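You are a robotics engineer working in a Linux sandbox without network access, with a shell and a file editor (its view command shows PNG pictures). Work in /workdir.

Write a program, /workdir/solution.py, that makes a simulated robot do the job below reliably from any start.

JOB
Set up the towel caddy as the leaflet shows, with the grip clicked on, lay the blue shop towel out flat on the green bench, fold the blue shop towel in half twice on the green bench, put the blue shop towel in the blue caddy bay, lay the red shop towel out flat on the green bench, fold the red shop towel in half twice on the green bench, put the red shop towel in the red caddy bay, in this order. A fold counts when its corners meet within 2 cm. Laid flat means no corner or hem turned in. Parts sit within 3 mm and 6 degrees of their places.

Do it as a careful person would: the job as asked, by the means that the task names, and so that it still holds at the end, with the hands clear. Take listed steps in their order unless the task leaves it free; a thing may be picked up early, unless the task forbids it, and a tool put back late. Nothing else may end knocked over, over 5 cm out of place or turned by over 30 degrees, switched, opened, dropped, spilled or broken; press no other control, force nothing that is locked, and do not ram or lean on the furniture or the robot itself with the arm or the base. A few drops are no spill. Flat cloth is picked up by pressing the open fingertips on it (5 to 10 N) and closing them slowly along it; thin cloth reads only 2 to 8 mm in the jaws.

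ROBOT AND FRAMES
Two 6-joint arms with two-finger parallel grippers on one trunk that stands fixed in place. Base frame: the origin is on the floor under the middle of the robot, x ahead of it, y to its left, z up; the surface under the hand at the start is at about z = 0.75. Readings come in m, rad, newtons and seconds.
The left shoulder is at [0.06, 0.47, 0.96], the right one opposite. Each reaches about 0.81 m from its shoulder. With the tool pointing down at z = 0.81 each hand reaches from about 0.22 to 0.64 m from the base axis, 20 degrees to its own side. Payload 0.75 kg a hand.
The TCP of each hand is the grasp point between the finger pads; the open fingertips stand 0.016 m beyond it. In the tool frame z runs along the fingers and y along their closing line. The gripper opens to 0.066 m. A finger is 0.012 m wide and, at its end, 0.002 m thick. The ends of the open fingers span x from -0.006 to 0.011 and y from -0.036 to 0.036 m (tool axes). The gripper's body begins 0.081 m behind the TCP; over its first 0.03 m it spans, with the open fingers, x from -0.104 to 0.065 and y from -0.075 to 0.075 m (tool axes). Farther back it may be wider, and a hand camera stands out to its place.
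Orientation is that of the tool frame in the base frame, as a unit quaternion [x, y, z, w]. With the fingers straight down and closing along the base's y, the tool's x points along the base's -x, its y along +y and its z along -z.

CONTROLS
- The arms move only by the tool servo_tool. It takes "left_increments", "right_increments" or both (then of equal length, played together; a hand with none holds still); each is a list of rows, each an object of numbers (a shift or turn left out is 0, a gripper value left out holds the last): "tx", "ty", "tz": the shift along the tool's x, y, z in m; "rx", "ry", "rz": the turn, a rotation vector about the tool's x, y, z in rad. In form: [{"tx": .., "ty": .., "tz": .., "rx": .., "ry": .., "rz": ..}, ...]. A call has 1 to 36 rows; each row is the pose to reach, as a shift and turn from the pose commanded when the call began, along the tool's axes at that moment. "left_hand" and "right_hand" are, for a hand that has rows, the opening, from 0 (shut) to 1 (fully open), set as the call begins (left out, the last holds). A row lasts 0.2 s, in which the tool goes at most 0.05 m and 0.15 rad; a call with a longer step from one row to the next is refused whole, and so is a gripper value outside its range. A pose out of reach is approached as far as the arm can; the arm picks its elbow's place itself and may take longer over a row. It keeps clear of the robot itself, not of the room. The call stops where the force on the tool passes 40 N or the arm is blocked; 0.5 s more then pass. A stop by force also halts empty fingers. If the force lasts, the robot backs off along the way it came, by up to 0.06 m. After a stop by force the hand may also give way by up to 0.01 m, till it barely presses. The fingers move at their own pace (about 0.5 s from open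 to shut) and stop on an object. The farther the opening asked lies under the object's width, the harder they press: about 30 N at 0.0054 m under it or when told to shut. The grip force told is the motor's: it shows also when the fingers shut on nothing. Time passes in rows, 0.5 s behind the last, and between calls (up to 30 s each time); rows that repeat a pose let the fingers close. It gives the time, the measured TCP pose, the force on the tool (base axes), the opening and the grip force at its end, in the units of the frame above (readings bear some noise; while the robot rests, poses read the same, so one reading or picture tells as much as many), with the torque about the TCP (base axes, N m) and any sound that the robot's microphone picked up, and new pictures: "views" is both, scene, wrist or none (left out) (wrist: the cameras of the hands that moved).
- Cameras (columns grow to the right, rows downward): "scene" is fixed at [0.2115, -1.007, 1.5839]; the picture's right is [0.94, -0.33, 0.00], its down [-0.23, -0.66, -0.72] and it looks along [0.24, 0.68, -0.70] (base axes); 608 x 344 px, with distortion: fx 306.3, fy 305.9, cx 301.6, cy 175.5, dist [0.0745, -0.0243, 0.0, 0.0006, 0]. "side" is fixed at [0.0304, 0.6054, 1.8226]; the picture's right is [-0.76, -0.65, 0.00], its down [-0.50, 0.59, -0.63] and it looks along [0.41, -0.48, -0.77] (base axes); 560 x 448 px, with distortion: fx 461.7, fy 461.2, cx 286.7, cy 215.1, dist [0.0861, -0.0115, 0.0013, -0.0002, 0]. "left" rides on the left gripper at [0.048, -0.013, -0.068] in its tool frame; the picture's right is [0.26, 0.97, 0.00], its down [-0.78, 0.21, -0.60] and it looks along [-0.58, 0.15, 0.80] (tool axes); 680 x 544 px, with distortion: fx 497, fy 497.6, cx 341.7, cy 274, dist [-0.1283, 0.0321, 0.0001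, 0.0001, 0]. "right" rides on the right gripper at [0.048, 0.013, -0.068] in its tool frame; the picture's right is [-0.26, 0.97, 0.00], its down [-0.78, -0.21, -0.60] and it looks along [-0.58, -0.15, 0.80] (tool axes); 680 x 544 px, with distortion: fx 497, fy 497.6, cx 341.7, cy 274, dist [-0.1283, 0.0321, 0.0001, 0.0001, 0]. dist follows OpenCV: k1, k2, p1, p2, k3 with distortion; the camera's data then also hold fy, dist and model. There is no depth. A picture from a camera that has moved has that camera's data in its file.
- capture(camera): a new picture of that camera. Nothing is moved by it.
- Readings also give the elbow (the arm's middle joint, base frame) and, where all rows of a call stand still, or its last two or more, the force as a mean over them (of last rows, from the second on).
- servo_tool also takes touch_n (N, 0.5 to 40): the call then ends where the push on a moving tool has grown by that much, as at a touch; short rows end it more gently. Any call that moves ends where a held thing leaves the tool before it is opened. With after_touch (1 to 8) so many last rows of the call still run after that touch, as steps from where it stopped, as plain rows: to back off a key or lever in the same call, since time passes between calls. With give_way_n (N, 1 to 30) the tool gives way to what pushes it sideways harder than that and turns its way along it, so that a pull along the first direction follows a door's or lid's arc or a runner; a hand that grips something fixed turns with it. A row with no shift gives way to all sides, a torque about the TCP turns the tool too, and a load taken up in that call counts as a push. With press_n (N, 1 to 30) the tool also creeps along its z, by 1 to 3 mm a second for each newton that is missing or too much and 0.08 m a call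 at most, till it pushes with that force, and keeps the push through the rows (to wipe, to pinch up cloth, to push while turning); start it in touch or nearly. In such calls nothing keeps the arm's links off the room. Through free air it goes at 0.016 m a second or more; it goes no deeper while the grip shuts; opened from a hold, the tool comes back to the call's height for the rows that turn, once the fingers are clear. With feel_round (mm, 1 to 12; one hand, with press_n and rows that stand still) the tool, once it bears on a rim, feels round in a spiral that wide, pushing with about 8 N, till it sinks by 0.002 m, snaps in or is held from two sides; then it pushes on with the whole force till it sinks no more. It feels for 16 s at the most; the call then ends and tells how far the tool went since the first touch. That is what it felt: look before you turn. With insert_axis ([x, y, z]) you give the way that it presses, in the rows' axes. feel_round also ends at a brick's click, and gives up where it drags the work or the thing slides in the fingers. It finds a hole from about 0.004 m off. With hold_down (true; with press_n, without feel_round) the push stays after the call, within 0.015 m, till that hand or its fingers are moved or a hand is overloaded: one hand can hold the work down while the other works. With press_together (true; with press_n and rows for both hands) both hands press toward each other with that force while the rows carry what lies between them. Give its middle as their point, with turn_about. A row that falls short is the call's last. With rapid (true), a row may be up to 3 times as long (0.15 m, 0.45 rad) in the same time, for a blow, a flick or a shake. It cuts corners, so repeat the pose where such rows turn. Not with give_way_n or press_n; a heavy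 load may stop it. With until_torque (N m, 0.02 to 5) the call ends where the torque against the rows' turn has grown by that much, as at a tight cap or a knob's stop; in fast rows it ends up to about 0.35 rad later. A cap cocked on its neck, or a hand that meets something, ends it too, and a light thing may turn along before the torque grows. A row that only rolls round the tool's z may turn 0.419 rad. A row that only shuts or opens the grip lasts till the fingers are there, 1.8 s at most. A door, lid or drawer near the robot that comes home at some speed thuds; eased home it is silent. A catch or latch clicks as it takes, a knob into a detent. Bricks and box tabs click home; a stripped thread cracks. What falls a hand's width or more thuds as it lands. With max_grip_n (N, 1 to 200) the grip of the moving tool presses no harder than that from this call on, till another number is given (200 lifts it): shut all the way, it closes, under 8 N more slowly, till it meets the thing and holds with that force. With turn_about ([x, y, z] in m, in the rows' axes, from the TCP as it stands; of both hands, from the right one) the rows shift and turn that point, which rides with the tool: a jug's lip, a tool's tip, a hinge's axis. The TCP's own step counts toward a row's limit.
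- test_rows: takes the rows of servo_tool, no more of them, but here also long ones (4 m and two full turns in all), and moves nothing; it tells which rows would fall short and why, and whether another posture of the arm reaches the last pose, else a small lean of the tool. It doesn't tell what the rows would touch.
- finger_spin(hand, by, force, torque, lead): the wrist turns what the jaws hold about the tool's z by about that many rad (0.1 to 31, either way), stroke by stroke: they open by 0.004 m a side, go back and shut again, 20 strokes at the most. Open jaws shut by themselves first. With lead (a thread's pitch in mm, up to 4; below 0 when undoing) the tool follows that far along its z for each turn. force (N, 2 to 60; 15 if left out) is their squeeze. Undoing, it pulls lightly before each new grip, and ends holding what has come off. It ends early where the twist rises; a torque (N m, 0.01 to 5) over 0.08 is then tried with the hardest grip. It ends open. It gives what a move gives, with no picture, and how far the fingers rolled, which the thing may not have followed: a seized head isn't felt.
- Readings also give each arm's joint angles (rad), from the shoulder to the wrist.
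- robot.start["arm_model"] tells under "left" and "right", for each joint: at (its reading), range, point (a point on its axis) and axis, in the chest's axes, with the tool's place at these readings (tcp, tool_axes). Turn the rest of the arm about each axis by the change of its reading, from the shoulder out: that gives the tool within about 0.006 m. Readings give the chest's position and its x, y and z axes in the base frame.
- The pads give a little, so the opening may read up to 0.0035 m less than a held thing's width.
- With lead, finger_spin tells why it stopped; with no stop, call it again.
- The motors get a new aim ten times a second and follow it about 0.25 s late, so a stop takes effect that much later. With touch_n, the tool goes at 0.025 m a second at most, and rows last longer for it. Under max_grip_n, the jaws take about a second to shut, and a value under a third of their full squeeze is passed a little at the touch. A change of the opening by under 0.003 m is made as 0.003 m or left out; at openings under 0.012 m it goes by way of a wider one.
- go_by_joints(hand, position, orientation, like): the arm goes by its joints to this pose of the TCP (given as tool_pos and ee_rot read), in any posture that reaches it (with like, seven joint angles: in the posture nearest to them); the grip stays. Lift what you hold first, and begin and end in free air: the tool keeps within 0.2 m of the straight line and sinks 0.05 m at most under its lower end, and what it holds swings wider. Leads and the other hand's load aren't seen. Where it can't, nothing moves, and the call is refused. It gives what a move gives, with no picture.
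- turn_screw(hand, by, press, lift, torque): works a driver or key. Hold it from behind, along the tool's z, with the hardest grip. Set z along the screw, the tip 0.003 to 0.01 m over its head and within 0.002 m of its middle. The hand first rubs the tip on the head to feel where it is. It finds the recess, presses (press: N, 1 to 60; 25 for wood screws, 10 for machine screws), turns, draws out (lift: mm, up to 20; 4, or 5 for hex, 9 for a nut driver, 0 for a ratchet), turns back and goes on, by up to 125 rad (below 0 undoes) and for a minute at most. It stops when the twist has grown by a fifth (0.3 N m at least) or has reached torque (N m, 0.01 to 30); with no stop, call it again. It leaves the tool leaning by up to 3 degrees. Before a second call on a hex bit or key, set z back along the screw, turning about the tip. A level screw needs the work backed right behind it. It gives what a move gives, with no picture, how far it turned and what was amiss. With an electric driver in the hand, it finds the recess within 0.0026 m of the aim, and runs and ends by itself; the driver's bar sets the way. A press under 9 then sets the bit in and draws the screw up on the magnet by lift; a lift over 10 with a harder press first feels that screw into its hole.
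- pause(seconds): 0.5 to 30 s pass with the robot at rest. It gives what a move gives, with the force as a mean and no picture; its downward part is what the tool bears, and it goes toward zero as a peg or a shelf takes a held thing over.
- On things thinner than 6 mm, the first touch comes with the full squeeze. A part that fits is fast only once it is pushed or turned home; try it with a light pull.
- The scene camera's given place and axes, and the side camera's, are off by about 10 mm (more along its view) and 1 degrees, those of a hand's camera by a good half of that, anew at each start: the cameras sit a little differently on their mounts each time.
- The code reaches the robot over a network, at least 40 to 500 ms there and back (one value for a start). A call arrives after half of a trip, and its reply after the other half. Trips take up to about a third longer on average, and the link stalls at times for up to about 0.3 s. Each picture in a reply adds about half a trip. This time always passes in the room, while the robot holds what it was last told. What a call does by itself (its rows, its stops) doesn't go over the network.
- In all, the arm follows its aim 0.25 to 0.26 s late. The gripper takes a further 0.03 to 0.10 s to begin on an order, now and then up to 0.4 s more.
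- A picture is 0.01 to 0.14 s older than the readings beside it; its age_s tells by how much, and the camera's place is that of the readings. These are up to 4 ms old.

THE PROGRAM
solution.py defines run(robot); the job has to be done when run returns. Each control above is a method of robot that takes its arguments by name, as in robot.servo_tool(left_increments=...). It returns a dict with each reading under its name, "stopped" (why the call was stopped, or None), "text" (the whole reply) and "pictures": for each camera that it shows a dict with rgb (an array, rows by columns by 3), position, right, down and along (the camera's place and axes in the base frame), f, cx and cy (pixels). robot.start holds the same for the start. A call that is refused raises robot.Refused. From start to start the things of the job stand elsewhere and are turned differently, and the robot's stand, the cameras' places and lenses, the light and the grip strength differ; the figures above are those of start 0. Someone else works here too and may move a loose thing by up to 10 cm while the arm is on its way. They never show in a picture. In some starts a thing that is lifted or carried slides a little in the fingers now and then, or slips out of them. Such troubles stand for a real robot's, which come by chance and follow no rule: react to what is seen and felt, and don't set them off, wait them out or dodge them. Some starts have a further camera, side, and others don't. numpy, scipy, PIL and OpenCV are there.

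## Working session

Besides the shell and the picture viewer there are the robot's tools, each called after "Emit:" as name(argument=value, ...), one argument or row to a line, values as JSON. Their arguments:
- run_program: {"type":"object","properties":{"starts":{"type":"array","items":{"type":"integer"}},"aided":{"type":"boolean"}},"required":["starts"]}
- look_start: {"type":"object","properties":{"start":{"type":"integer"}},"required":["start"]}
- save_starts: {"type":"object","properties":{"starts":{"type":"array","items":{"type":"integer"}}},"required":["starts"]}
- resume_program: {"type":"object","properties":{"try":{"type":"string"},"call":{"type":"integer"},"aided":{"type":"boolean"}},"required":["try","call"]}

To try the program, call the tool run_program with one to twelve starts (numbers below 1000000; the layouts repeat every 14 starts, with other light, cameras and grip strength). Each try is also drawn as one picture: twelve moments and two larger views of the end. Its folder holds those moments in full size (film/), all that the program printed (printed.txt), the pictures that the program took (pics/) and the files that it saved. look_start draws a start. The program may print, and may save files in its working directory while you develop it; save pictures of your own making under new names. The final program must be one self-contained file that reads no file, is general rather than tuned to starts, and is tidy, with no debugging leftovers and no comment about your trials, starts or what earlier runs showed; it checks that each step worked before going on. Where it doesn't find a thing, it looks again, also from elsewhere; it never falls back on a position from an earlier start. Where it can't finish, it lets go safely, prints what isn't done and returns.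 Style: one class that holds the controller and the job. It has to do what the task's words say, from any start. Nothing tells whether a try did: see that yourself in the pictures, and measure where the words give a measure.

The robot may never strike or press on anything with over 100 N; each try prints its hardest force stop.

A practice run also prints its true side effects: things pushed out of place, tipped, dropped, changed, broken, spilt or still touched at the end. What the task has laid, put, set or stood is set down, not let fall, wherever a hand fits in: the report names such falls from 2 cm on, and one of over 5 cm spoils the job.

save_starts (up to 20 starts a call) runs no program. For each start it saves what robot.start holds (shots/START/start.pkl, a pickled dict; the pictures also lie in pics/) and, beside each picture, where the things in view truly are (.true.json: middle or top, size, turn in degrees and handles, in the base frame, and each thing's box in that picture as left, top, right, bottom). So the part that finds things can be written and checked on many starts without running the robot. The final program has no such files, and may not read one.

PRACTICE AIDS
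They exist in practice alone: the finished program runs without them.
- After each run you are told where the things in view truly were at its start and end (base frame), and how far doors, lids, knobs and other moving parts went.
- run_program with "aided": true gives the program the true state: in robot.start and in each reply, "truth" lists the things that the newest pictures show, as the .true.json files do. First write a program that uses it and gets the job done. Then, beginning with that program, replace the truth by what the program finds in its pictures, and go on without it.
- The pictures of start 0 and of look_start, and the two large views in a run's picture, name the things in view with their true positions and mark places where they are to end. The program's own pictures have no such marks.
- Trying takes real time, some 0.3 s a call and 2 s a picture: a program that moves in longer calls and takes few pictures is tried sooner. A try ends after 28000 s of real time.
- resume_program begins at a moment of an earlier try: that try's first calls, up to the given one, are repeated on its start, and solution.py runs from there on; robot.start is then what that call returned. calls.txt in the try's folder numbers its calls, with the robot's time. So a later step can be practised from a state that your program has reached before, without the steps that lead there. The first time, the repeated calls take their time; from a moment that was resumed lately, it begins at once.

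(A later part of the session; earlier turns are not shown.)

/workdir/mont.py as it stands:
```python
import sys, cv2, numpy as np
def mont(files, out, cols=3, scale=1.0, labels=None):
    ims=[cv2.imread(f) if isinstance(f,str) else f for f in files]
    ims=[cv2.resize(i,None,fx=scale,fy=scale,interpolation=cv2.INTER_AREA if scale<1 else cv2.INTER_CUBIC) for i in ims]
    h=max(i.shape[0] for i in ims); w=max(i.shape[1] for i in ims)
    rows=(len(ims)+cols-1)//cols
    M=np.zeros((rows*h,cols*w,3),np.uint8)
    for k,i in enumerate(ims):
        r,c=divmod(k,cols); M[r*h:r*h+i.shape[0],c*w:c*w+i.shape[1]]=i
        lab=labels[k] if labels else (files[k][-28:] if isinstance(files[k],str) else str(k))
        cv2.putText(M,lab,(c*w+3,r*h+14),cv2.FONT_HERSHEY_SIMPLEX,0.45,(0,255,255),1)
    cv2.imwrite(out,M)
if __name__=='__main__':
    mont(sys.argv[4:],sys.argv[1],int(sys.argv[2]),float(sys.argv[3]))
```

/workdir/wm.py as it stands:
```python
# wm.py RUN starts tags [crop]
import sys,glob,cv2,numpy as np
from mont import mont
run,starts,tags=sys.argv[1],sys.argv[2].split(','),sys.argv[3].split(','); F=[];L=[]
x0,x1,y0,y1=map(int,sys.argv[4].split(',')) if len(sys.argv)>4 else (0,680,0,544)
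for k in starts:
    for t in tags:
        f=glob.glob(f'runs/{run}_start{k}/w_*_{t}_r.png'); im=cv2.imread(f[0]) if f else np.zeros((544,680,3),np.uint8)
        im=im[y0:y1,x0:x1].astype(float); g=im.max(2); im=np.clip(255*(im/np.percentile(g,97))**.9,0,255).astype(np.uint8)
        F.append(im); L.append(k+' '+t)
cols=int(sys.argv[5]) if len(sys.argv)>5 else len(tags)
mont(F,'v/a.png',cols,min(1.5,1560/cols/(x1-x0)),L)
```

```bash
cd /workdir && python3 wm.py 076 197,198,199,200,201,202 F25,F25pin,fast15,F25flat,F25in9,F4 180,580,170,450 6 && cp v/a.png v/a1.png && python3 wm.py 076 203,204,205,206,207,208 F25,F25pin,fast15,F25flat,F25in9,F4 180,580,170,450 6 && cp v/a.png v/a2.png; for d in runs/076_*; do echo $d $(grep -h TRIAL $d/log.txt | awk '{print $4 ":" $5}'); done
```

```text
runs/076_start197 F4:2 F25:-1 F25pin:5 fast15:-4 F25in9:-7
runs/076_start198 F25:2 F25pin:-1 fast15:5 F25flat:-4 F25in9:8 F4:-7
runs/076_start199 F25pin:2 fast15:-1 F25flat:5 F25in9:-4 F4:8 F25:-7
runs/076_start200 fast15:2 F25flat:-1 F25in9:5 F4:-4 F25:8 F25pin:-7
runs/076_start201 F25flat:2 F25in9:-1 F4:5 F25:-4 F25pin:8 fast15:-7
runs/076_start202 F25in9:2 F4:-1 F25:5 F25pin:-4 fast15:8 F25flat:-7
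runs/076_start203 F4:2 F25:-1 F25pin:5 fast15:-4 F25in9:-7
runs/076_start204 F25:2 F25pin:-1 fast15:5 F25flat:-4 F25in9:8 F4:-7
runs/076_start205 F25pin:2 fast15:-1 F25flat:5 F25in9:-4 F4:8 F25:-7
runs/076_start206 fast15:2 F25flat:-1 F25in9:5 F4:-4 F25:8 F25pin:-7
runs/076_start207 F25flat:2 F25in9:-1 F4:5 F25:-4 F25pin:8 fast15:-7
runs/076_start208 F25in9:2 F4:-1 F25:5 F25pin:-4 fast15:8 F25flat:-7/workdir/wm.py:9: RuntimeWarning: invalid value encountered in divide
  im=im[y0:y1,x0:x1].astype(float); g=im.max(2); im=np.clip(255*(im/np.percentile(g,97))**.9,0,255).astype(np.uint8)
/workdir/wm.py:9: RuntimeWarning: invalid value encountered in cast
  im=im[y0:y1,x0:x1].astype(float); g=im.max(2); im=np.clip(255*(im/np.percentile(g,97))**.9,0,255).astype(np.uint8)
/workdir/wm.py:9: RuntimeWarning: invalid value encountered in divide
  im=im[y0:y1,x0:x1].astype(float); g=im.max(2); im=np.clip(255*(im/np.percentile(g,97))**.9,0,255).astype(np.uint8)
/workdir/wm.py:9: RuntimeWarning: invalid value encountered in cast
  im=im[y0:y1,x0:x1].astype(float); g=im.max(2); im=np.clip(255*(im/np.percentile(g,97))**.9,0,255).astype(np.uint8)
```

View /workdir/v/a1.png

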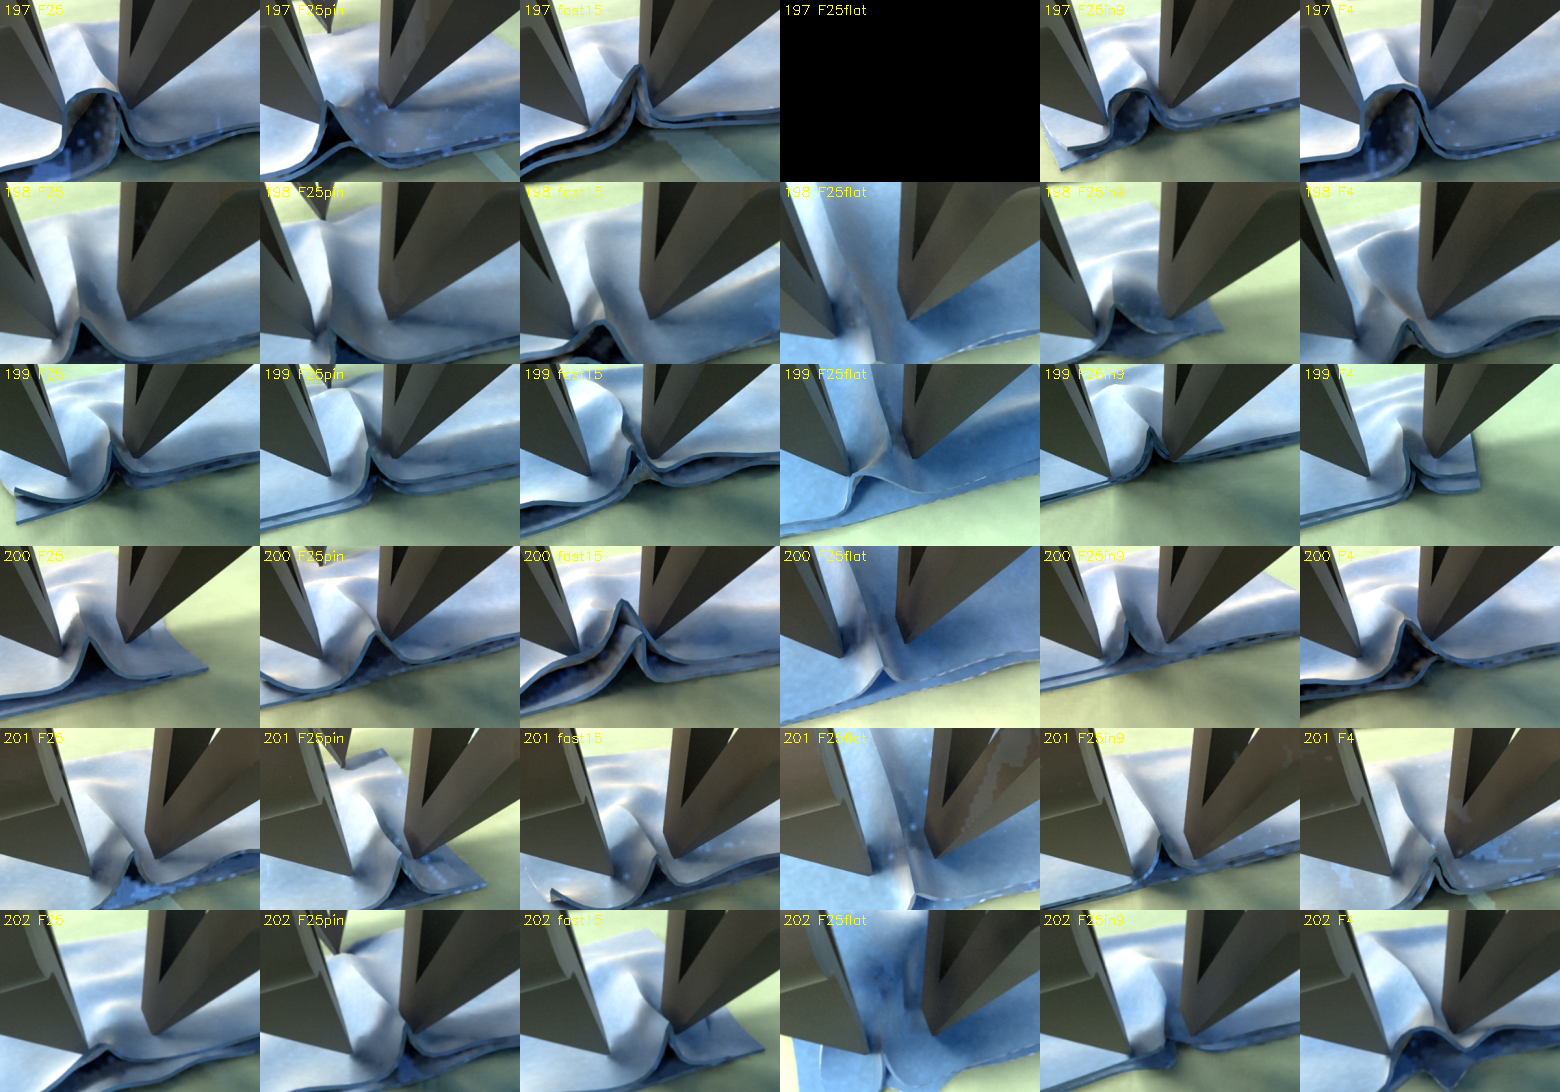

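View /workdir/v/a2.png

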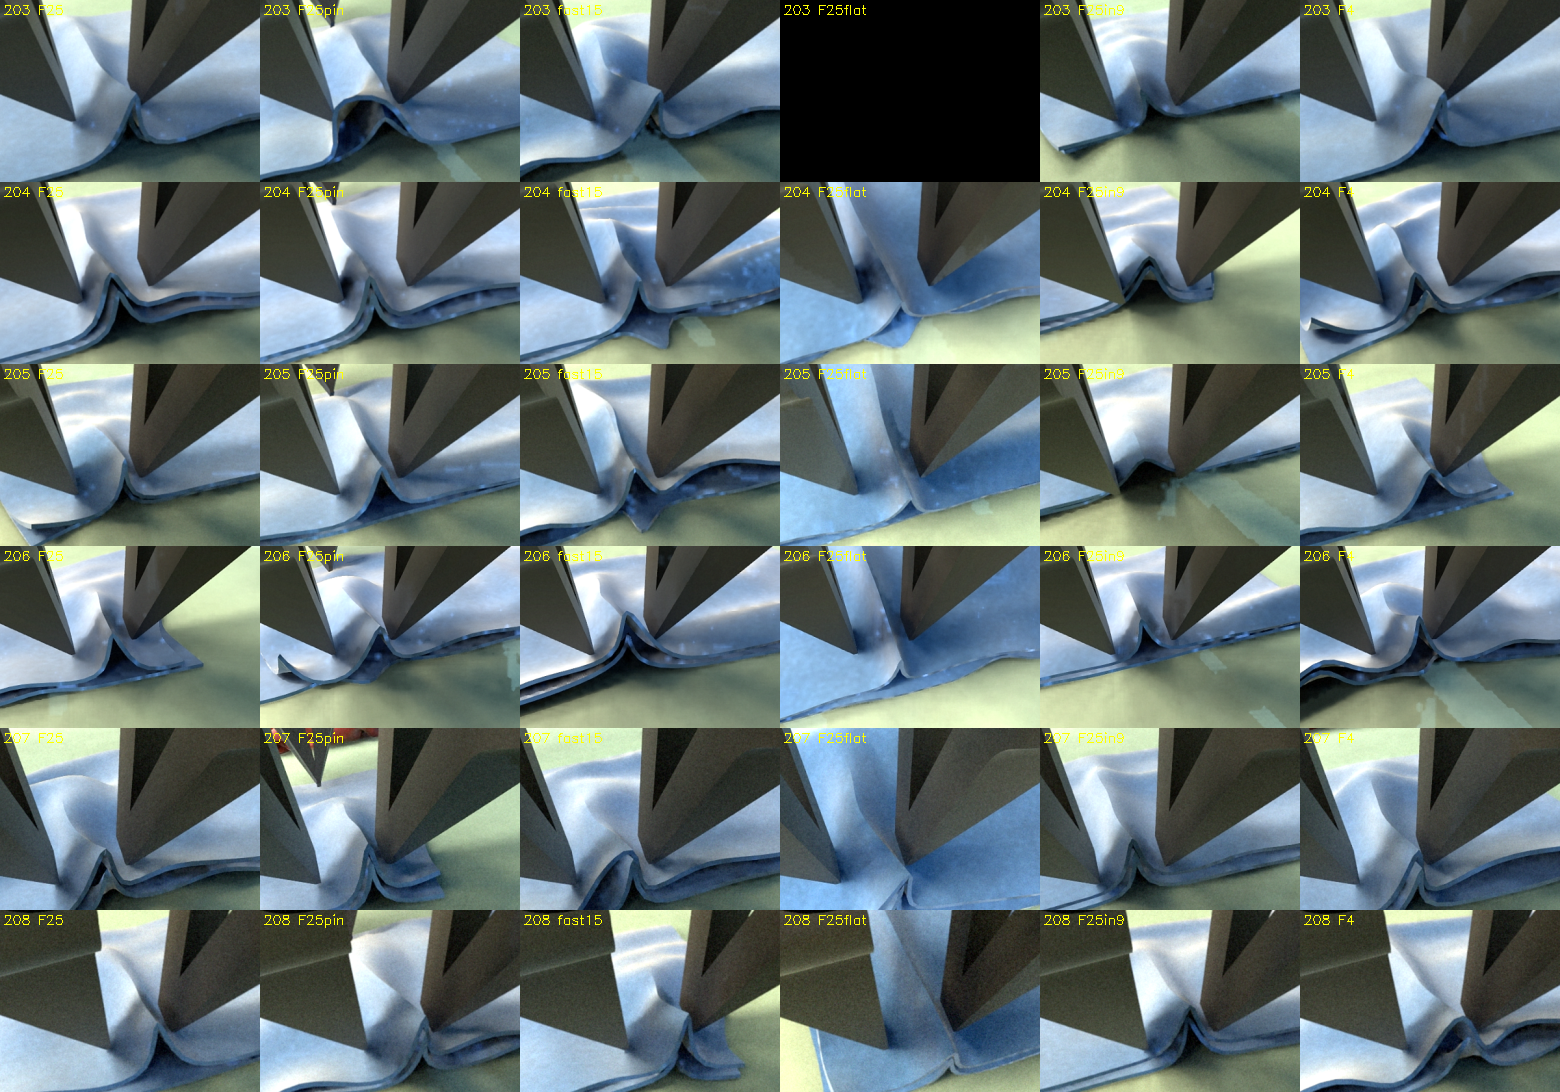

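```bash
cd /workdir && cat src/p7_towel.py
```

```text
    # -------------------------------------------------------------- handling a towel

    def can_work(self, hand, pose):
        """Whether the hand can be at this pose near the bench, clear of the room and of the robot's body."""
        return self.clear_of_room(pose) and body_of(pose)[:, 0].min() > 0.165 and self.posture(hand, pose) is not None

    def holds_cloth(self, hand):
        return 0.0009 < self.width(hand) < 0.02

    def half_span(self, hands):
        """Half the distance between the fingertips of these hands."""
        tips = [fingertips_of(self.pose(hand)) for hand in hands]
        return np.linalg.norm(tips[0] - tips[-1]) / 2

    def approach(self, towel, poses, opening):
        """Brings the hands over their poses, by way of a look. Tells whether the towel is still as it was."""
        middle = np.mean([pose[0] for pose in poses.values()], 0)
        for hand in HANDS:
            if hand not in poses:
                self.park(hand)
        for hand, pose in poses.items():
            self.jump(hand, (pose[0] + 0.08 * UP + 0.02 * unit(pose[0] - middle), pose[1]))
        self.move({hand: raised(pose, 0.07) for hand, pose in poses.items()}, grip=dict.fromkeys(poses, opening))
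        return all(self.unmoved(towel, self.look(hand), fingertips_of(pose)) for hand, pose in poses.items())

    def touch_down(self, poses, force):
        """Lowers the fingertips onto the cloth at the poses and presses them on it."""
        self.move({hand: raised(pose, 0.025) for hand, pose in poses.items()})
        push = np.outer([0, 0, 0, 0.4, 0.8, 1], -force * UP)
        self.follow({hand: [raised(pose, z) for z in (0.016, 0.007, 0.002, 0, 0, 0)] for hand, pose in poses.items()},
                    forces=dict.fromkeys(poses, push))

    def let_go(self, hands, opening=0.45):
        """Opens the hands by stages and lifts them off the cloth."""
        self.follow({hand: [self.arms[hand].goal] * 3 for hand in hands}, grip=dict.fromkeys(hands, opening))
        self.follow({hand: [raised(self.arms[hand].goal, z) for z in (0.005, 0.01)] for hand in hands})
        self.move({hand: [self.arms[hand].goal[0] + z * UP for z in (0.005, 0.08)] for hand in hands}, speed=0.1,
                  grip=dict.fromkeys(hands, 1.0))

    def slide_towel(self, towel, point, goal, angle):
        """Slides the towel under two fingertips so that it turns by the angle and its point comes to the goal.

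        Returns it as it then lies.
        """
        depth = ndimage.distance_transform_edt(towel.inner)
        deep = towel.points[depth > 0.6 * depth.max()]
        middle = at(deep[np.argmin(np.linalg.norm(deep - towel.centre, axis=1))], 0)
        axis = bearing(np.linalg.eigh(np.cov(towel.points[towel.inner][:, :2].T))[1][:, 1])
        end, options = goal + turn(angle * UP) @ (middle - point), []

        def least_leaning(hand, yaw, share):
            poses = (fingertips_over(middle + share * (end - middle), hand_down(yaw + share * angle, pitch), 0.002)
                     for pitch in (0, 0.12, -0.12, 0.24, -0.24, 0.36, -0.36))
            return next((pose for pose in poses if self.can_work(hand, pose) and self.can_work(hand, raised(pose, 0.1))), None)

        for hand, yaw in itertools.product(HANDS, axis + np.arange(8) * np.pi / 4):
            path = list(itertools.takewhile(bool, (least_leaning(hand, yaw, k / 12) for k in range(13))))
            rolls = np.array([self.posture(hand, pose)[5] for pose in path])
            path = path[:min([len(path), *(np.flatnonzero(np.abs(np.diff(rolls)) > 1) + 1)])]
            if len(path) > 1:
                awkward = 0.9 * np.cos(yaw - axis) ** 2 + 0.1 * np.abs(rolls).max() + 10 * max(1 + pose[1][2, 2] for pose in path)
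                options.append((len(path) - awkward, hand, path))
        if not options:
            return towel
        _, hand, path = max(options, key=lambda option: option[0])
        if self.approach(towel, {hand: path[0]}, 1.0):
            self.move({hand: raised(path[0], 0.03)})
            for level in (0.018, 0.012, 0.006, 0.0) if self.folds_of(towel) is None else (0.0,):
                self.follow({hand: [raised(path[0], level)] * 2}, forces={hand: -2 * UP})
                height = self.pose(hand)[0][2] - path[0][0][2]
                if height > level + 0.001:
                    break
            self.log("slide", hand, len(path), np.degrees(angle), level, height)
            self.move({hand: [raised(pose, max(level, height - 0.001)) for pose in path]}, speed=0.1, rest=1,
                      forces={hand: -3 * UP})
            self.move({hand: self.pose(hand)[0] + 0.09 * UP})
            slid = self.find_towel(towel.colour, fingertips_of(self.pose(hand)))
            if np.linalg.norm(slid.outline[::20, None] - towel.outline, axis=2).min(1).mean() > 0.006:
                self.laid = turn(angle * (len(path) - 1) / 12 * UP) @ self.laid
            return slid
        return self.find_towel(towel.colour, towel.centre)

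    @staticmethod
    def grip_pose(grip, inside=0.0, height=0.0, tilt=0.0):
        """The tool's pose with its fingertips this far inward of the grip's point; tilt points them inward."""
        rotation = turn(tilt * np.cross(grip.inward, UP)) @ hand_down(bearing(grip.along), grip.pitch)
        return fingertips_over(grip.point + inside * grip.inward, rotation, grip.point[2] - BENCH_Z + height)

    def plan_grips(self, spots, least=0.0, sweep=0.0):
        """Grips at spots, given for each hand as a point, the way the hand faces and the way into the cloth.

        Each hand leans as little as it may. None if the hands cannot be there together.
        """
        choices = [[grip for pitch in np.arange(least, 0.76, 0.05)
                    for grip in [SimpleNamespace(point=point, along=along, inward=inward, pitch=pitch)]
                    if all(self.can_work(hand, self.grip_pose(grip, *off)) for off in itertools.product({0, -sweep}, (0, 0.09)))]
                   for hand, (point, along, inward) in spots.items()]
        ways = np.array([heading(angle) for angle in np.arange(0, np.pi, 0.2)]).T
        for grips in sorted(itertools.product(*choices), key=lambda grips: sum(grip.pitch ** 2 for grip in grips)):
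            spans = [body_of(self.grip_pose(grip)) @ ways for grip in grips]
            if len(grips) == 1 or (spans[0].min(0) - spans[1].max(0)).max() > 0.005:
                return dict(zip(spots, grips))
        return None

    def plan_tow(self, routes):
        """The poses of shut fingertips that press on the cloth along routes of points, as far as they can go."""
        def spot(hand, point, swivel):
            shoulder = self.arms[hand].points[1]
            along = heading(bearing(point - shoulder) - np.sign(shoulder[1]) * swivel)
            return point + 0.005 * along, along, np.cross(UP, along)

        best = []
        for swivels in itertools.product((0.4, 0.0, 0.8), repeat=len(routes)):
            plans = (self.plan_grips({hand: spot(hand, *stop) for hand, *stop in zip(routes, stops, swivels)}, 0.25)
                     for stops in zip(*routes.values()) if min(stop[0] for stop in stops) > 0.26)
            best = max(best, list(itertools.takewhile(bool, plans)), key=len)
            if len(best) == min(map(len, routes.values())):
                break
        return {hand: [self.grip_pose(plan[hand]) for plan in best] for hand in routes} if len(best) > 1 else None

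    def tow(self, towel, paths):
        """Draws the cloth along the bench under the fingertips; that leaves no crease. Returns the towel as it then lies."""
        poses, place = {hand: path[0] for hand, path in paths.items()}, towel.centre
        if self.approach(towel, poses, 0.0):
            self.touch_down(poses, 5)
            self.move({hand: path[1:] for hand, path in paths.items()}, speed=0.1, rest=1, forces=dict.fromkeys(paths, -5 * UP))
            self.log("towed", [(gap(path[-1], self.pose(hand))[:3] * 1000, fingertips_of(path[-1]) * 1000) for hand, path in paths.items()])
            self.move({hand: self.pose(hand)[0] + 0.09 * UP for hand in paths})
            ends = np.mean([path[-1][0] for path in paths.values()], 0)
            place = ends + 0.08 * unit(towel.centre - ends)
        self.hold(list(paths), grip=dict.fromkeys(paths, 1.0))
        return self.find_towel(towel.colour, place)

    def pinch(self, towel, grips, bite, plies=1):
        """Pinches up so many plies at each grip; a hand that gets nothing tries again a little farther in.

        Tells whether every hand holds them and no more.
        """
        poses = {hand: self.grip_pose(grip, tilt=LEVEL * (plies == 2)) for hand, grip in grips.items()}
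        if not self.approach(towel, poses, bite / JAW):
            return False
        for attempt in range(3):
            if attempt:
                self.move({hand: raised(pose, 0.02) for hand, pose in poses.items()}, 0.1)
                self.hold(list(poses), grip=dict.fromkeys(poses, bite / JAW))
            self.touch_down(poses, 10 if plies == 2 else 7)
            self.mark("down")
            if self.hold(list(poses), 2, grip=dict.fromkeys(poses, 0.0), max_grip_n=30):
                self.hold(list(poses), 2, grip=dict.fromkeys(poses, 0.0))
            self.log("pinched", [(gap(poses[hand], self.pose(hand))[:3] * 1000, self.width(hand), grips[hand].pitch) for hand in poses])
            poses = {hand: (pose[0] + 0.003 * (grips[hand].along + grips[hand].inward), pose[1])
                     for hand, pose in poses.items() if not self.holds_cloth(hand)}
            if not poses:
                return plies > 1 or max(map(self.width, grips)) < 0.005
        return False

    def crease(self, towel, grips):
        """Nips a crease across the strip, step by step from its spine to its hems, so that both plies rise as one.

        Returns it as it then lies.
        """
        spine, hem = grips["left"], grips["right"]
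        plans = [self.plan_grips({"right": (point, hem.along, hem.inward)}, 0.3)
                 for point in np.linspace(spine.point, hem.point, TUNE.nips)]
        poses = [self.grip_pose(plan["right"], tilt=LEVEL) for plan in plans if plan]
        wide, narrow = np.array(TUNE.seed) / JAW
        if self.approach(towel, {"right": poses[0]}, wide):
            for pose in poses:
                self.touch_down({"right": pose}, TUNE.nip)
                self.hold(["right"], 2, grip={"right": narrow}, max_grip_n=30)
                if pose is poses[-1]: self.mark("seed")
                if not narrow:
                    self.follow({"right": [raised(pose, z) for z in (0, 0.002, 0.003)]})
                    self.hold(["right"], 1, grip={"right": 0.25})
                self.follow({"right": [raised(pose, z) for z in (0.003 * (not narrow), 0.003, 0.008, 0.016, 0.02)]})
                self.hold(["right"], grip={"right": wide})
            self.move({"right": raised(poses[-1], 0.08)}, grip={"right": 1.0})
        return self.find_towel(towel.colour, towel.centre)

    def grips_across(self, towel, folds, way):
        """Grips for both hands on the line that halves the towel, or None."""
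        (far_right, far_left, near_left, near_right), _ = self.square_of(towel, SIDE / (folds + 1))
        spots = []
        for side, far, near in ((-1, far_left, near_left), (1, far_right, near_right)):
            ahead = unit(far - near)
            inward = side * np.cross(UP, ahead)
            spot = (far + near) / 2 + 0.03 * inward
            before, behind, beside = (self.span_of(towel, spot, axis) for axis in (ahead, -ahead, -inward))
            creased = -way * (2 * TUNE.shift if folds else np.clip(SIDE - before - behind, 0, 0.008))
            spots.append(spot + (before - behind + creased) / 2 * ahead + (TUNE.insets[folds] - beside) * inward)
            self.log("spans", before * 1000, behind * 1000, beside * 1000, spots[-1] * 1000)
        left, right = spots
        along = unit(right - left)
        ahead = np.cross(UP, along)
        return self.plan_grips({"left": (left, along, ahead), "right": (right, -along, ahead)}, 0.35)

    def sweep(self, grips, widths, tilt, force):
        """Takes the pressed fingers through these widths: the inner one stands still at the grip's point,
        and the outer one sweeps over the cloth."""
        def poses(width):
            return {hand: self.grip_pose(grip, -width / 2, -width / 2 * np.sin(tilt), tilt)
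                    for hand, grip in grips.items()}

        self.touch_down(poses(widths[0]), force)
        for width in widths[1:]:
            self.follow({hand: [pose] for hand, pose in poses(width).items()}, forces=dict.fromkeys(grips, -force * UP),
                        grip=dict.fromkeys(grips, width / JAW * (width > 0.011)), max_grip_n=30)
        self.hold(list(grips), 2)
        self.log("swept", [(gap(poses(widths[-1])[hand], self.pose(hand))[:3] * 1000, self.width(hand)) for hand in grips])

    def carry(self, routes, speed):
        """Moves held cloth; after a stop it goes on to the routes' ends. Tells whether every hand still holds it."""
        if self.move(routes, speed):
            self.move({hand: route[-1] for hand, route in routes.items()}, speed)
        return all(map(self.holds_cloth, routes))

    def choose_hem(self, towel, boldness=0.0, favoured=0):
        """The two corners that most likely end one hem, the left hand's first, and whether that hem is to be
        the far one (1) or the near one (-1), of which one may be favoured. None if there are no such corners."""
        options = []
        for first, second in itertools.permutations(self.corners_of(towel)[:7], 2):
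            side = self.side_of(towel, first.index, second.index)
            if 0.11 < side.span < SIDE + 0.015 and side.length < 1.1 * SIDE and max(first.doubt, second.doubt) < 3.3:
                way = 1 if side.outward[0] > -0.3 else -1
                doubt = (first.doubt + second.doubt + side.blur / 5 + 15 * side.bulge.max() - 33 * side.bulge.min()
                         - (0.3 * way + 2 * favoured) * side.outward[0] - 1.5 * side.span + boldness * self.chance.normal())
                options.append((doubt, (first, second)[::-way], way))
        options.sort(key=lambda option: option[0])
        self.log("pairs", [(o[0], o[1][0].point[:2], o[1][1].point[:2]) for o in options[:3]])
        return options[0][1:] if options else None

    @staticmethod
    def spot_on_hem(corner, other, side):
        """Where fingers close across the hem just inside a corner: the point, the way along the hem and the way
        into the cloth. side tells which of the corner's legs leads to the other corner.

        A corner that is folded under the rest shows that hem as its other leg.
        """
        chord = bearing(other.point - corner.point)
        if corner.covered[side] > 0.015:
            along = corner.legs[-side]
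            inward = -side * np.cross(UP, along)
            return corner.point + TUNE.edge * along + 0.009 * inward, along, inward
< truncated lines 245-358 >
... self.grip_in_caddy(towel), 1, 8
        if not grips:
            (towel, grips, way), plies = self.offer_hem(towel, boldness, favoured), 1
        if not grips:
            return towel
        place = towel.centre
        if self.pinch(towel, grips, 0.032, plies):
            self.lay_out(grips, way)
            place = WORK
        self.let_go(list(grips))
        return self.find_towel(towel.colour, place)

    def square_of(self, towel, width):
        """The towel's corners, from the far right one anticlockwise with a side of this width as the far one,
        and the turn that would square it to the robot."""
        quad = self.quad_of(towel)
        sides = np.roll(quad.corners, -1, 0) - quad.corners
        angles = [wrap(np.pi / 2 - bearing(sides[k] - sides[k - 2])) for k in range(4)]
        far = min(range(4), key=lambda k: abs(angles[k]) + 9 * (abs(quad.sides[k] - width) > 0.06))
        return np.roll(quad.corners, -far, 0), angles[far]

    def smooth(self, towel, far):
        """Strokes the two near or far corners of the spread towel outward. Returns it as it then lies."""
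        far_right, far_left, near_left, near_right = self.square_of(towel, SIDE)[0]
        pair, spots = (far_left, far_right) if far else (near_left, near_right), {}
        for hand, corner, other in zip(HANDS, pair, pair[::-1]):
            along = unit(other - corner)
            across = unit(towel.centre - corner - (towel.centre - corner) @ along * along)
            inward, along = np.cos(0.6) * across + np.sin(0.6) * along, np.cos(0.6) * along - np.sin(0.6) * across
            spots[hand] = (corner + 0.003 * along + 0.048 * inward, along, inward)
        grips = self.plan_grips(spots, 0.35 if far else 0.1, JAW / 2)
        self.log("smooth", grips and [grip.pitch for grip in grips.values()])
        if grips and self.approach(towel, {hand: self.grip_pose(grip) for hand, grip in grips.items()}, 0.0):
            self.sweep(grips, np.linspace(0.004, 0.064, 6), -0.015, 3)
            self.move({hand: self.pose(hand)[0] + 0.08 * UP for hand in HANDS}, speed=0.15)
        return self.find_towel(towel.colour, towel.centre)

    def skew_of(self, towel):
        """How far the spread towel's far hem lies to the left of its near one."""
        squared = towel.points[towel.inner] @ turn(self.square_of(towel, SIDE)[1] * UP).T
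        return 12 * np.cov(squared[:, :2].T)[0, 1] / SIDE

    def shear(self, towel, change):
        """Draws the ends of a diagonal apart till the skew has changed by so much. Returns the towel as it then lies."""
        far_right, far_left, near_left, near_right = self.square_of(towel, SIDE)[0]
        ends = (far_left, near_right) if change > 0 else (near_left, far_right)
        ways = dict(zip(HANDS, np.outer([1, -1], unit(ends[0] - ends[1]))))
        paths = self.plan_tow({hand: end - np.outer([0.034, 0.022], ways[hand]) for hand, end in zip(HANDS, ends)})
        if not paths:
            return self.slide_towel(towel, towel.centre, WORK, 0.0)
        poses = {hand: path[0] for hand, path in paths.items()}
        if self.approach(towel, poses, 0.0):
            self.touch_down(poses, 5)
            start = self.half_span(HANDS)
            for pull in np.arange(0.003, 0.018, 0.0015):
                self.follow({hand: [nudge(pose, np.r_[pull * ways[hand], 0, 0, 0])] for hand, pose in poses.items()},
                            forces=dict.fromkeys(HANDS, -5 * UP))
                if self.half_span(HANDS) - start > abs(change) / 8 ** 0.5 + TUNE.slack:
                    break
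            self.log("sheared", change * 1000, pull * 1000, (self.half_span(HANDS) - start) * 1000)
            self.move({hand: self.pose(hand)[0] + 0.08 * UP for hand in HANDS}, speed=0.15)
        return self.find_towel(towel.colour, towel.centre)

    def neaten(self, towel):
        """Smooths the spread towel's corners and pulls it square. Returns it as it then lies.

        Cloth springs back part of the way, so the squaring is overdone a little.
        """
        wished = -TUNE.over * np.sign(self.skew_of(towel))
        self.log("skew", self.skew_of(towel) * 1000)
        for far in (False, True):
            towel = self.smooth(towel, far)
        for _ in range(2):
            quad = self.quad_of(towel)
            if quad.curls.max() > CURL:
                towel = self.smooth(towel, quad.corners[quad.curls.argmax()][0] > towel.centre[0])
        for _ in range(2):
            change = wished - self.skew_of(towel)
            self.log("skew", self.skew_of(towel) * 1000)
            if self.folds_of(towel) == 0 and abs(change) > 0.003:
                towel = self.shear(towel, change)
        self.log("skew", self.skew_of(towel) * 1000)
        return towel

    def fold(self, towel, folds):
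        """Folds the towel in half, or first slides it to where that can be done. Returns it as it then lies.

        Both hands pinch up its middle, so that the halves hang side by side, and draw them down onto the bench.
        """
        angle, way = self.square_of(towel, SIDE / (folds + 1))[1], 1 if folds else -np.sign(self.laid[0])
        if folds and self.laid @ heading(-angle) < 0:
            return self.slide_towel(towel, towel.centre, WORK, wrap(angle + np.pi))
        grips = self.grips_across(towel, folds, way)
        if not grips or abs(angle) > 0.4:
            return self.slide_towel(towel, towel.centre, WORK, angle)
        if folds:
            towel = self.crease(towel, grips)
            grips = self.grips_across(towel, folds, way)
            if not grips:
                return towel
        middle, along = (grips["left"].point + grips["right"].point) / 2, grips["left"].along
        length, place = SIDE / 2 - 0.014 * (folds + 1), towel.centre
        square, start = turn((-np.pi / 2 - bearing(along)) * UP), 0.395 - way * 0.115
        stops = []
        for (run, height), most in zip(DRAPES[folds], LEANS * (TUNE.lean if folds else 1)):
            for lean in np.r_[most:0:-0.1, 0]:
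                poses = {hand: fingertips_over((start + way * length * run, WORK[1], 0) + square @ (grip.point - middle),
                                               turn([0, way * lean, 0]) @ square @ self.grip_pose(grip)[1], length * height)
                         for hand, grip in grips.items()}
                if all(self.can_work(hand, pose) for hand, pose in poses.items()):
                    break
            stops.append(poses)
        if self.pinch(towel, grips, TUNE.bites[folds], folds + 1):
            self.truth("pinched")
            self.carry({hand: [self.grip_pose(grip, 0, 0.06), self.grip_pose(grip, 0, DRAPES[folds][0][1] * length)]
                        for hand, grip in grips.items()}, 0.12)
            self.hold(HANDS, 2)
            self.truth("plumb")
            self.carry({hand: [stops[0][hand]] for hand in HANDS}, 0.12)
            self.hold(HANDS, 2)
            self.truth("hanging")
            self.carry({hand: [stop[hand] for stop in stops[1:]] for hand in HANDS}, 0.12)
            self.log("widths", [self.width(hand) for hand in HANDS])
            self.laid = way * heading(0.0 if folds else -np.pi / 2 * TUNE.flip)
            place = (start + way * (length * DRAPES[folds][-1][0] - SIDE / 4), WORK[1])
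        self.let_go(HANDS, 0.25)
        return self.find_towel(towel.colour, place)

    def is_trim(self, towel):
        """Whether no ply sticks out of the twice folded towel."""
        quad = self.quad_of(towel)
        return quad.sides.max() + quad.curls.max() + quad.bends.max() < SIDE / 2 + 0.024

    def unfold(self, towel):
        """Takes a badly folded towel by the top of its open end, lays it out as a strip and turns the strip's hem
        away from the robot. Returns it as it then lies."""
        _, _, left, right = self.square_of(towel, SIDE / 2)[0]
        along = unit(right - left)
        ahead = np.cross(UP, along)
        grips = self.plan_grips({"left": (left + 0.02 * along + 0.03 * ahead, along, ahead),
                                 "right": (right - 0.02 * along + 0.03 * ahead, -along, ahead)}, 0.35)
        if not grips:
            return towel
        if self.pinch(towel, grips, 0.032, 4):
            self.lay_out(grips, -1)
        self.let_go(HANDS)
        towel = self.find_towel(towel.colour, WORK)
        return self.slide_towel(towel, towel.centre, WORK, np.pi / 2)

    def stow(self, towel):
        """Scoops up the folded towel by its spine and draws it over the caddy's side into its bay, or first
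        slides it to where that can be done. Returns it as it then lies, or None once it is in the bay."""
        self.park("left")
        self.survey(BAY_VIEWS[towel.colour][:1])
        corners, angle = self.square_of(towel, SIDE / 2)
        inward = min((heading(k * np.pi / 2 - angle) for k in range(4)), key=lambda way: way @ self.laid)
        stage = compose(self.caddy, placed(LABELS[towel.colour], STAGE))[0]
        angle = wrap(bearing(self.caddy[1][:, 1]) - bearing(inward))
        point = towel.centre - TUNE.aside * np.cross(inward, UP)
        point += (TUNE.scoop - self.span_of(towel, point, -inward)) * inward
        grips = self.plan_grips({"right": (at(point, 0.003), np.cross(inward, UP), inward)}, 0.0, JAW / 2)
        self.log("stage", angle, (towel.centre - stage) * 1000, bool(grips))
        if not grips or abs(angle) > 0.2 or np.linalg.norm(towel.centre - stage) > 0.025:
            return self.slide_towel(towel, towel.centre, stage, angle)
        grip, wide = grips["right"], min(TUNE.scoop + 0.01, 0.064)
        if self.approach(towel, {"right": self.grip_pose(grip, -wide / 2)}, wide / JAW):
            self.sweep(grips, np.linspace(wide, 0.01, 6), TUNE.tilt, TUNE.force)
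            self.truth("scooped")
            if self.holds_cloth("right"):
                route = [compose(self.caddy, fingertips_at((LABELS[towel.colour] - TUNE.aside, v, z), hand_down(0.0, 0.0, lean)))
                         for v, z, lean in STOWS[TUNE.stow]]
                self.carry({"right": route[:4]}, 0.07)
                self.truth("on rim")
                self.carry({"right": route[4:]}, 0.07)
                self.truth("in bay")
                self.log("width", self.width("right"))
        self.let_go(["right"], TUNE.release)
        return None if self.is_stowed(towel.colour) else self.find_towel(towel.colour, stage)

    def is_stowed(self, colour):
        """Whether the towel lies folded within its bay."""
        self.park("left")
        views = self.survey(BAY_VIEWS[colour])
        middle = compose(self.caddy, placed(LABELS[colour]))[0]
        towel = self.outline_towel(colour, views, middle, FLOOR + 0.006)
        if not towel:
            return False
        self.seen(towel, views)
        u, v, _ = np.abs((towel.outline - middle) @ self.caddy[1]).max(0)
        return self.folds_of(towel) == 2 and u < 0.099 and v < CADDY_V

    def put_away(self, colour):
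        """Lays the towel out, folds it twice and stows it. What comes next is read from how it lies."""
        towel, folds, tries, neat, redone = self.find_towel(colour), None, 0, False, 0
        for _ in range(TUNE.steps):
            seen, favoured = self.folds_of(towel), 0
            packed = folds in (1, 2) and towel.area < 0.4 * SIDE ** 2
            if packed and folds == 1 and redone < TUNE.redo and (seen != 2 or not self.is_trim(towel) or TUNE.force_redo):
                self.log("REDO", seen, self.is_trim(towel))
                towel, seen, favoured, redone, tries = self.unfold(towel), None, 1, redone + 1, 0
            elif packed and TUNE.until > 2 and np.abs(self.quad_of(towel).sides - SIDE / 2).max() < 0.03:
                seen = 2
            elif folds and seen not in (folds, folds + 1):
                break
            folds = seen if seen == 0 or (folds is not None and seen in (folds, folds + 1)) else None
            self.log("STATE", colour, folds)
            self.mark(f"{colour}_{self.robot.n}")
            try:
                if folds is None:
                    if tries > TUNE.passes:
                        break
                    tries, neat = tries + 1, False
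                    towel = self.spread(towel, 0.3 * max(0, tries - 5), favoured)
                elif folds == 0 and not neat:
                    towel, neat = self.neaten(towel), True
                elif folds >= TUNE.until:
                    return
                elif folds < 2:
                    towel = self.fold(towel, folds)
                else:
                    towel = self.stow(towel)
                    if not towel:
                        return
            except (JobError, self.robot.Refused) as trouble:
                self.log("TROUBLE", trouble)
                self.set_down()
                towel = self.find_towel(colour, towel.centre)
        raise JobError(f"the {colour} towel is not folded and stowed")

    def set_down(self):
        """Lowers whatever cloth the hands hold, lets it go and takes them out of the way."""
        holding = [hand for hand in HANDS if self.holds_cloth(hand)]
        for hand in holding:
            pose = self.pose(hand)
            u, v, _ = np.abs((fingertips_of(pose) - self.caddy[0]) @ self.caddy[1])
            lowest = BENCH_Z + 0.015 + RIM * (u < CADDY_U + 0.04 and v < CADDY_V + 0.04)
            self.try_move(hand, raised(pose, min(0.0, lowest - fingertips_of(pose)[2])))
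        for hand in holding:
            self.hold([hand], 2, grip={hand: 0.5})
        for hand in HANDS:
            if self.pose(hand)[0][2] < BENCH_Z + 0.1:
                self.try_move(hand, raised(self.pose(hand), 0.07))
            self.park(hand)

    def try_move(self, hand, pose):
        """Moves as far toward the pose as the hand can reach."""
        start = self.pose(hand)
        for share in (1.0, 0.7, 0.4):
            try:
                return self.move({hand: blend(start, pose, share)}, 0.1)
            except (JobError, self.robot.Refused):
                continue
        return None

    # ------------------------------------------------------------------------- job

    def retire(self, hand):
        """Sets down whatever the hand still holds and takes it out of the way."""
        self.move({hand: self.pose(hand)[0] + 0.05 * UP})
        self.park(hand)

    def run(self):
        steps = [("find the caddy", self.calibrate), ("set up the caddy", self.set_up_caddy),
                 ("put away the blue towel", lambda: self.put_away("blue")),
                 ("put away the red towel", lambda: self.put_away("red"))]
        while steps:
            try:
                steps[0][1]()
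            except (JobError, self.robot.Refused) as trouble:
                print(f"Stopped: {trouble}. Not done: {', '.join(name for name, _ in steps)}.")
                break
            steps.pop(0)
        for hand in HANDS:
            self.park(hand)


def run(robot):
    TowelJob(robot).run()
```

```bash
cd /workdir && for d in runs/076_*; do echo $d; grep -h TRIAL $d/log.txt | sed -E 's/.*TRIAL ([A-Za-z0-9]+) (-?[0-9]+).*off (.*)/\1 \2 \3/' | tr '\n' ';'; echo; done; sed -n 240,362p src/p7_towel.py
```

```text
runs/076_start197
F4 2 [529.0, 531.0] [254.0, 255.0];F25 -1 [528.0, 530.0] [255.0, 255.0];F25pin 5 [526.0, 528.0] [255.0, 255.0];fast15 -4 [524.0, 525.0] [260.0, 261.0];F25in9 -7 [526.0, 527.0] [260.0, 262.0];
runs/076_start198
F25 2 [540.0, 538.0] [265.0, 263.0];F25pin -1 [540.0, 537.0] [265.0, 265.0];fast15 5 [542.0, 537.0] [265.0, 267.0];F25flat -4 [541.0, 539.0] [273.0, 271.0];F25in9 8 [539.0, 537.0] [271.0, 270.0];F4 -7 [542.0, 538.0] [271.0, 271.0];
runs/076_start199
F25pin 2 [533.0, 532.0] [258.0, 256.0];fast15 -1 [532.0, 532.0] [260.0, 257.0];F25flat 5 [528.0, 528.0] [260.0, 256.0];F25in9 -4 [527.0, 527.0] [261.0, 260.0];F4 8 [527.0, 526.0] [259.0, 258.0];F25 -7 [527.0, 526.0] [264.0, 263.0];
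runs/076_start200
fast15 2 [536.0, 534.0] [259.0, 258.0];F25flat -1 [535.0, 534.0] [263.0, 261.0];F25in9 5 [535.0, 530.0] [261.0, 264.0];F4 -4 [534.0, 531.0] [262.0, 265.0];F25 8 [532.0, 530.0] [263.0, 267.0];F25pin -7 [532.0, 532.0] [263.0, 267.0];
runs/076_start201
F25flat 2 [540.0, 541.0] [264.0, 266.0];F25in9 -1 [541.0, 541.0] [265.0, 269.0];F4 5 [538.0, 538.0] [265.0, 270.0];F25 -4 [538.0, 538.0] [271.0, 273.0];F25pin 8 [538.0, 539.0] [270.0, 274.0];fast15 -7 [541.0, 542.0] [271.0, 275.0];
runs/076_start202
F25in9 2 [531.0, 529.0] [256.0, 255.0];F4 -1 [532.0, 529.0] [258.0, 258.0];F25 5 [533.0, 531.0] [259.0, 257.0];F25pin -4 [535.0, 530.0] [262.0, 261.0];fast15 8 [534.0, 528.0] [261.0, 265.0];F25flat -7 [536.0, 530.0] [262.0, 265.0];
runs/076_start203
F4 2 [538.0, 538.0] [261.0, 261.0];F25 -1 [539.0, 538.0] [264.0, 264.0];F25pin 5 [538.0, 538.0] [265.0, 265.0];fast15 -4 [536.0, 537.0] [272.0, 271.0];F25in9 -7 [534.0, 534.0] [270.0, 270.0];
runs/076_start204
F25 2 [541.0, 541.0] [267.0, 265.0];F25pin -1 [540.0, 540.0] [269.0, 267.0];fast15 5 [538.0, 537.0] [271.0, 269.0];F25flat -4 [536.0, 536.0] [274.0, 273.0];F25in9 8 [535.0, 536.0] [272.0, 273.0];F4 -7 [538.0, 538.0] [271.0, 272.0];
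runs/076_start205
F25pin 2 [534.0, 531.0] [259.0, 256.0];fast15 -1 [534.0, 531.0] [259.0, 259.0];F25flat 5 [529.0, 526.0] [260.0, 259.0];F25in9 -4 [528.0, 528.0] [260.0, 260.0];F4 8 [530.0, 529.0] [259.0, 258.0];F25 -7 [530.0, 529.0] [263.0, 263.0];
runs/076_start206
fast15 2 [536.0, 539.0] [263.0, 263.0];F25flat -1 [534.0, 536.0] [264.0, 264.0];F25in9 5 [534.0, 532.0] [263.0, 265.0];F4 -4 [533.0, 532.0] [263.0, 266.0];F25 8 [529.0, 529.0] [267.0, 270.0];F25pin -7 [530.0, 530.0] [268.0, 270.0];
runs/076_start207
F25flat 2 [539.0, 538.0] [262.0, 263.0];F25in9 -1 [538.0, 537.0] [264.0, 264.0];F4 5 [537.0, 536.0] [264.0, 263.0];F25 -4 [534.0, 534.0] [270.0, 269.0];F25pin 8 [534.0, 534.0] [268.0, 268.0];fast15 -7 [536.0, 536.0] [270.0, 270.0];
runs/076_start208
F25in9 2 [536.0, 534.0] [260.0, 260.0];F4 -1 [536.0, 534.0] [262.0, 261.0];F25 5 [537.0, 533.0] [261.0, 261.0];F25pin -4 [533.0, 531.0] [266.0, 266.0];fast15 8 [536.0, 534.0] [264.0, 266.0];F25flat -7 [535.0, 534.0] [270.0, 271.0];
        chord = bearing(other.point - corner.point)
        if corner.covered[side] > 0.015:
            along = corner.legs[-side]
            inward = -side * np.cross(UP, along)
            return corner.point + TUNE.edge * along + 0.009 * inward, along, inward
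        along = heading(chord + np.clip(wrap(bearing(corner.legs[side]) - chord), -0.6, 0.6))
        point = corner.point + TUNE.inset * along
        along = heading(bearing(along) + np.clip(wrap(chord - bearing(along)), -0.35, 0.35))
        inward = side * np.cross(UP, along)
        return point + 0.012 * inward, along, inward

    def grips_on_hem(self, corners, way):
        """Grips at both ends of a hem, or None."""
        return self.plan_grips({hand: self.spot_on_hem(corner, other, side) for hand, corner, other, side
                                in zip(HANDS, corners, corners[::-1], (-way, way))}, 0.2)

    def stretch(self, towel, corners, way):
        """Tows the corners apart till their hem lies straight between the arms.

        Returns the towel as it then lies and the hem's ends; those are None if the corners did not come along.
        """
        ends = [at((0.39 + 0.1 * way, WORK[1] + side * 0.127), 0) for side in (1, -1)]
        paths = self.plan_tow({hand: np.linspace(corner.point + 0.009 * corner.inward, end, 6)
                               for hand, corner, end in zip(HANDS, corners, ends)})
        if not paths:
            return self.slide_towel(towel, towel.centre, WORK, 0.0), None
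        towel = self.tow(towel, paths)
        tips = [int(np.argmax(towel.outline @ (0.6 * way, side, 0) - 0.5 * np.linalg.norm(towel.outline - end, axis=1)))
                for side, end in zip((1, -1), ends)]
        misses = np.linalg.norm(towel.outline[tips] - ends, axis=1)
        self.log("stretched", len(paths["left"]), misses * 1000, towel.outline[tips] * 1000)
        return towel, self.corners_of(towel, tips) if misses.max() < 0.05 else None

    def tease(self, towel, corners):
        """Draws out the first of these corners that a hand can reach. Returns the towel as it then lies."""
        for corner in corners:
            route = corner.point + np.outer([0.009, -0.02, -0.05], corner.inward)
            ahead = np.linalg.norm(towel.points - corner.point + 0.04 * corner.inward, axis=2) < 0.025
            if towel.ground[ahead].mean() > 0.85 and route[0][0] > 0.26:
                for hand in HANDS[::1 if corner.point[1] > WORK[1] else -1]:
                    paths = self.plan_tow({hand: route})
                    if paths:
                        return self.tow(towel, paths)
        return towel

    def lay_out(self, grips, way):
        """Lifts the held hem till the towel hangs, draws it taut and lays it down away from the robot (way 1)
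        or toward it (-1)."""
        def route(stops, half):
            pitch = 0.2 + 7 * max(0.0, 0.1 - half) * (len(grips) - 1)
            return {hand: [fingertips_over((x, WORK[1] + side * half),
                                           turn([0, -far * (way < 0), 0]) @ hand_down(-side * np.pi / 2, pitch + 0.5 * far),
                                           height)
                           for run, height in stops for x in [WORK[0] + way * run]
                           for far in [np.clip(x - 0.35, 0, 1) * (0.3 + 7 * height)]]
                    for hand in grips for side in [1 if hand == "left" else -1]}

        widest = (SIDE / 2 - TUNE.inset - 0.001) * (len(grips) - 1)
        half = min(self.half_span(grips), widest)
        start = {hand: self.pose(hand) for hand in grips}
        if not self.carry({hand: [raised(pose, 0.07)] for hand, pose in start.items()}, 0.1):
            self.log("lost early", [self.width(hand) for hand in grips])
            self.move({hand: raised(pose, 0.006) for hand, pose in start.items()}, 0.1)
            return
        self.carry(route(LIFT[:1], half), 0.2)
        while half < widest and half - self.half_span(grips) < 0.004:
            half = min(half + 0.006, widest)
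            self.follow({hand: stops * 2 for hand, stops in route(LIFT[:1], half).items()})
            self.log("taut", half * 1000, self.half_span(grips) * 1000)
        half = min(half, self.half_span(grips) + 0.003)
        self.carry(route(LIFT[1:], half), 0.2)
        self.log("hanging", half * 1000, [self.width(hand) for hand in grips])
        self.hold(list(grips), 3)
        self.carry(route(LAY, half), 0.15)
        self.laid = way * heading(0.0)

    def grip_in_caddy(self, towel):
        """A grip in the middle of a towel that lies in or on the caddy, away from the walls. None if it lies clear."""
        u, v, _ = np.moveaxis(np.abs((towel.points - self.caddy[0]) @ self.caddy[1]), 2, 0)
        beyond = np.maximum(u - CADDY_U, v - CADDY_V)
        if (towel.inner & (beyond < -0.01)).sum() < 2500:
            return None
        free = (beyond < -0.035) & (u > 0.08) | (beyond > 0.03)
        k = np.unravel_index(np.argmax(ndimage.distance_transform_edt(towel.inner) * free), free.shape)
        along, inward, _ = self.caddy[1].T
        return self.plan_grips({"right": (at(towel.points[k], (FLOOR + 0.002) * (beyond[k] < 0)), along, inward)})

    def offer_hem(self, towel, boldness, way):
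        """Moves the towel till both hands can take one of its hems.

        Returns it as it then lies, the grips (None if it came to none) and the way in which to lay it.
        """
        def turn_for(left, right):
            return wrap(-np.pi / 2 - bearing(right.point - left.point))

        if np.linalg.norm(towel.centre - WORK) > 0.15:
            corners, way = self.choose_hem(towel) or (None, 0)
            towel = self.tease(towel, self.corners_of(towel)[:1])
            towel = self.slide_towel(towel, towel.centre, WORK - [0.015, 0, 0], way and np.clip(turn_for(*corners), -1.15, 1.15))
        for _ in range(3):
            corners, way = self.choose_hem(towel, boldness, way) or (None, 0)
            if not corners:
                break
            grips = self.grips_on_hem(corners, way)
            if grips:
                return towel, grips, way
            if towel.area > 0.04:
                towel, corners = self.stretch(towel, corners, way)
                return towel, corners and self.grips_on_hem(corners, way), way
            middle = (corners[0].point + corners[1].point) / 2
            towel = self.slide_towel(towel, middle, WORK + [0.045 * way - 0.03, 0, 0], turn_for(*corners))
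        return self.tease(towel, self.chance.permutation(self.corners_of(towel)[:3])), None, 0

    def spread(self, towel, boldness, favoured=0):
        """Takes the towel by a hem and lays it out, or does what makes that possible. Returns it as it then lies.

        boldness is how far chance may overrule the choice of the hem.
        """
        grips, way, plies = self.grip_in_caddy(towel), 1, 8
        if not grips:
            (towel, grips, way), plies = self.offer_hem(towel, boldness, favoured), 1
        if not grips:
            return towel
```

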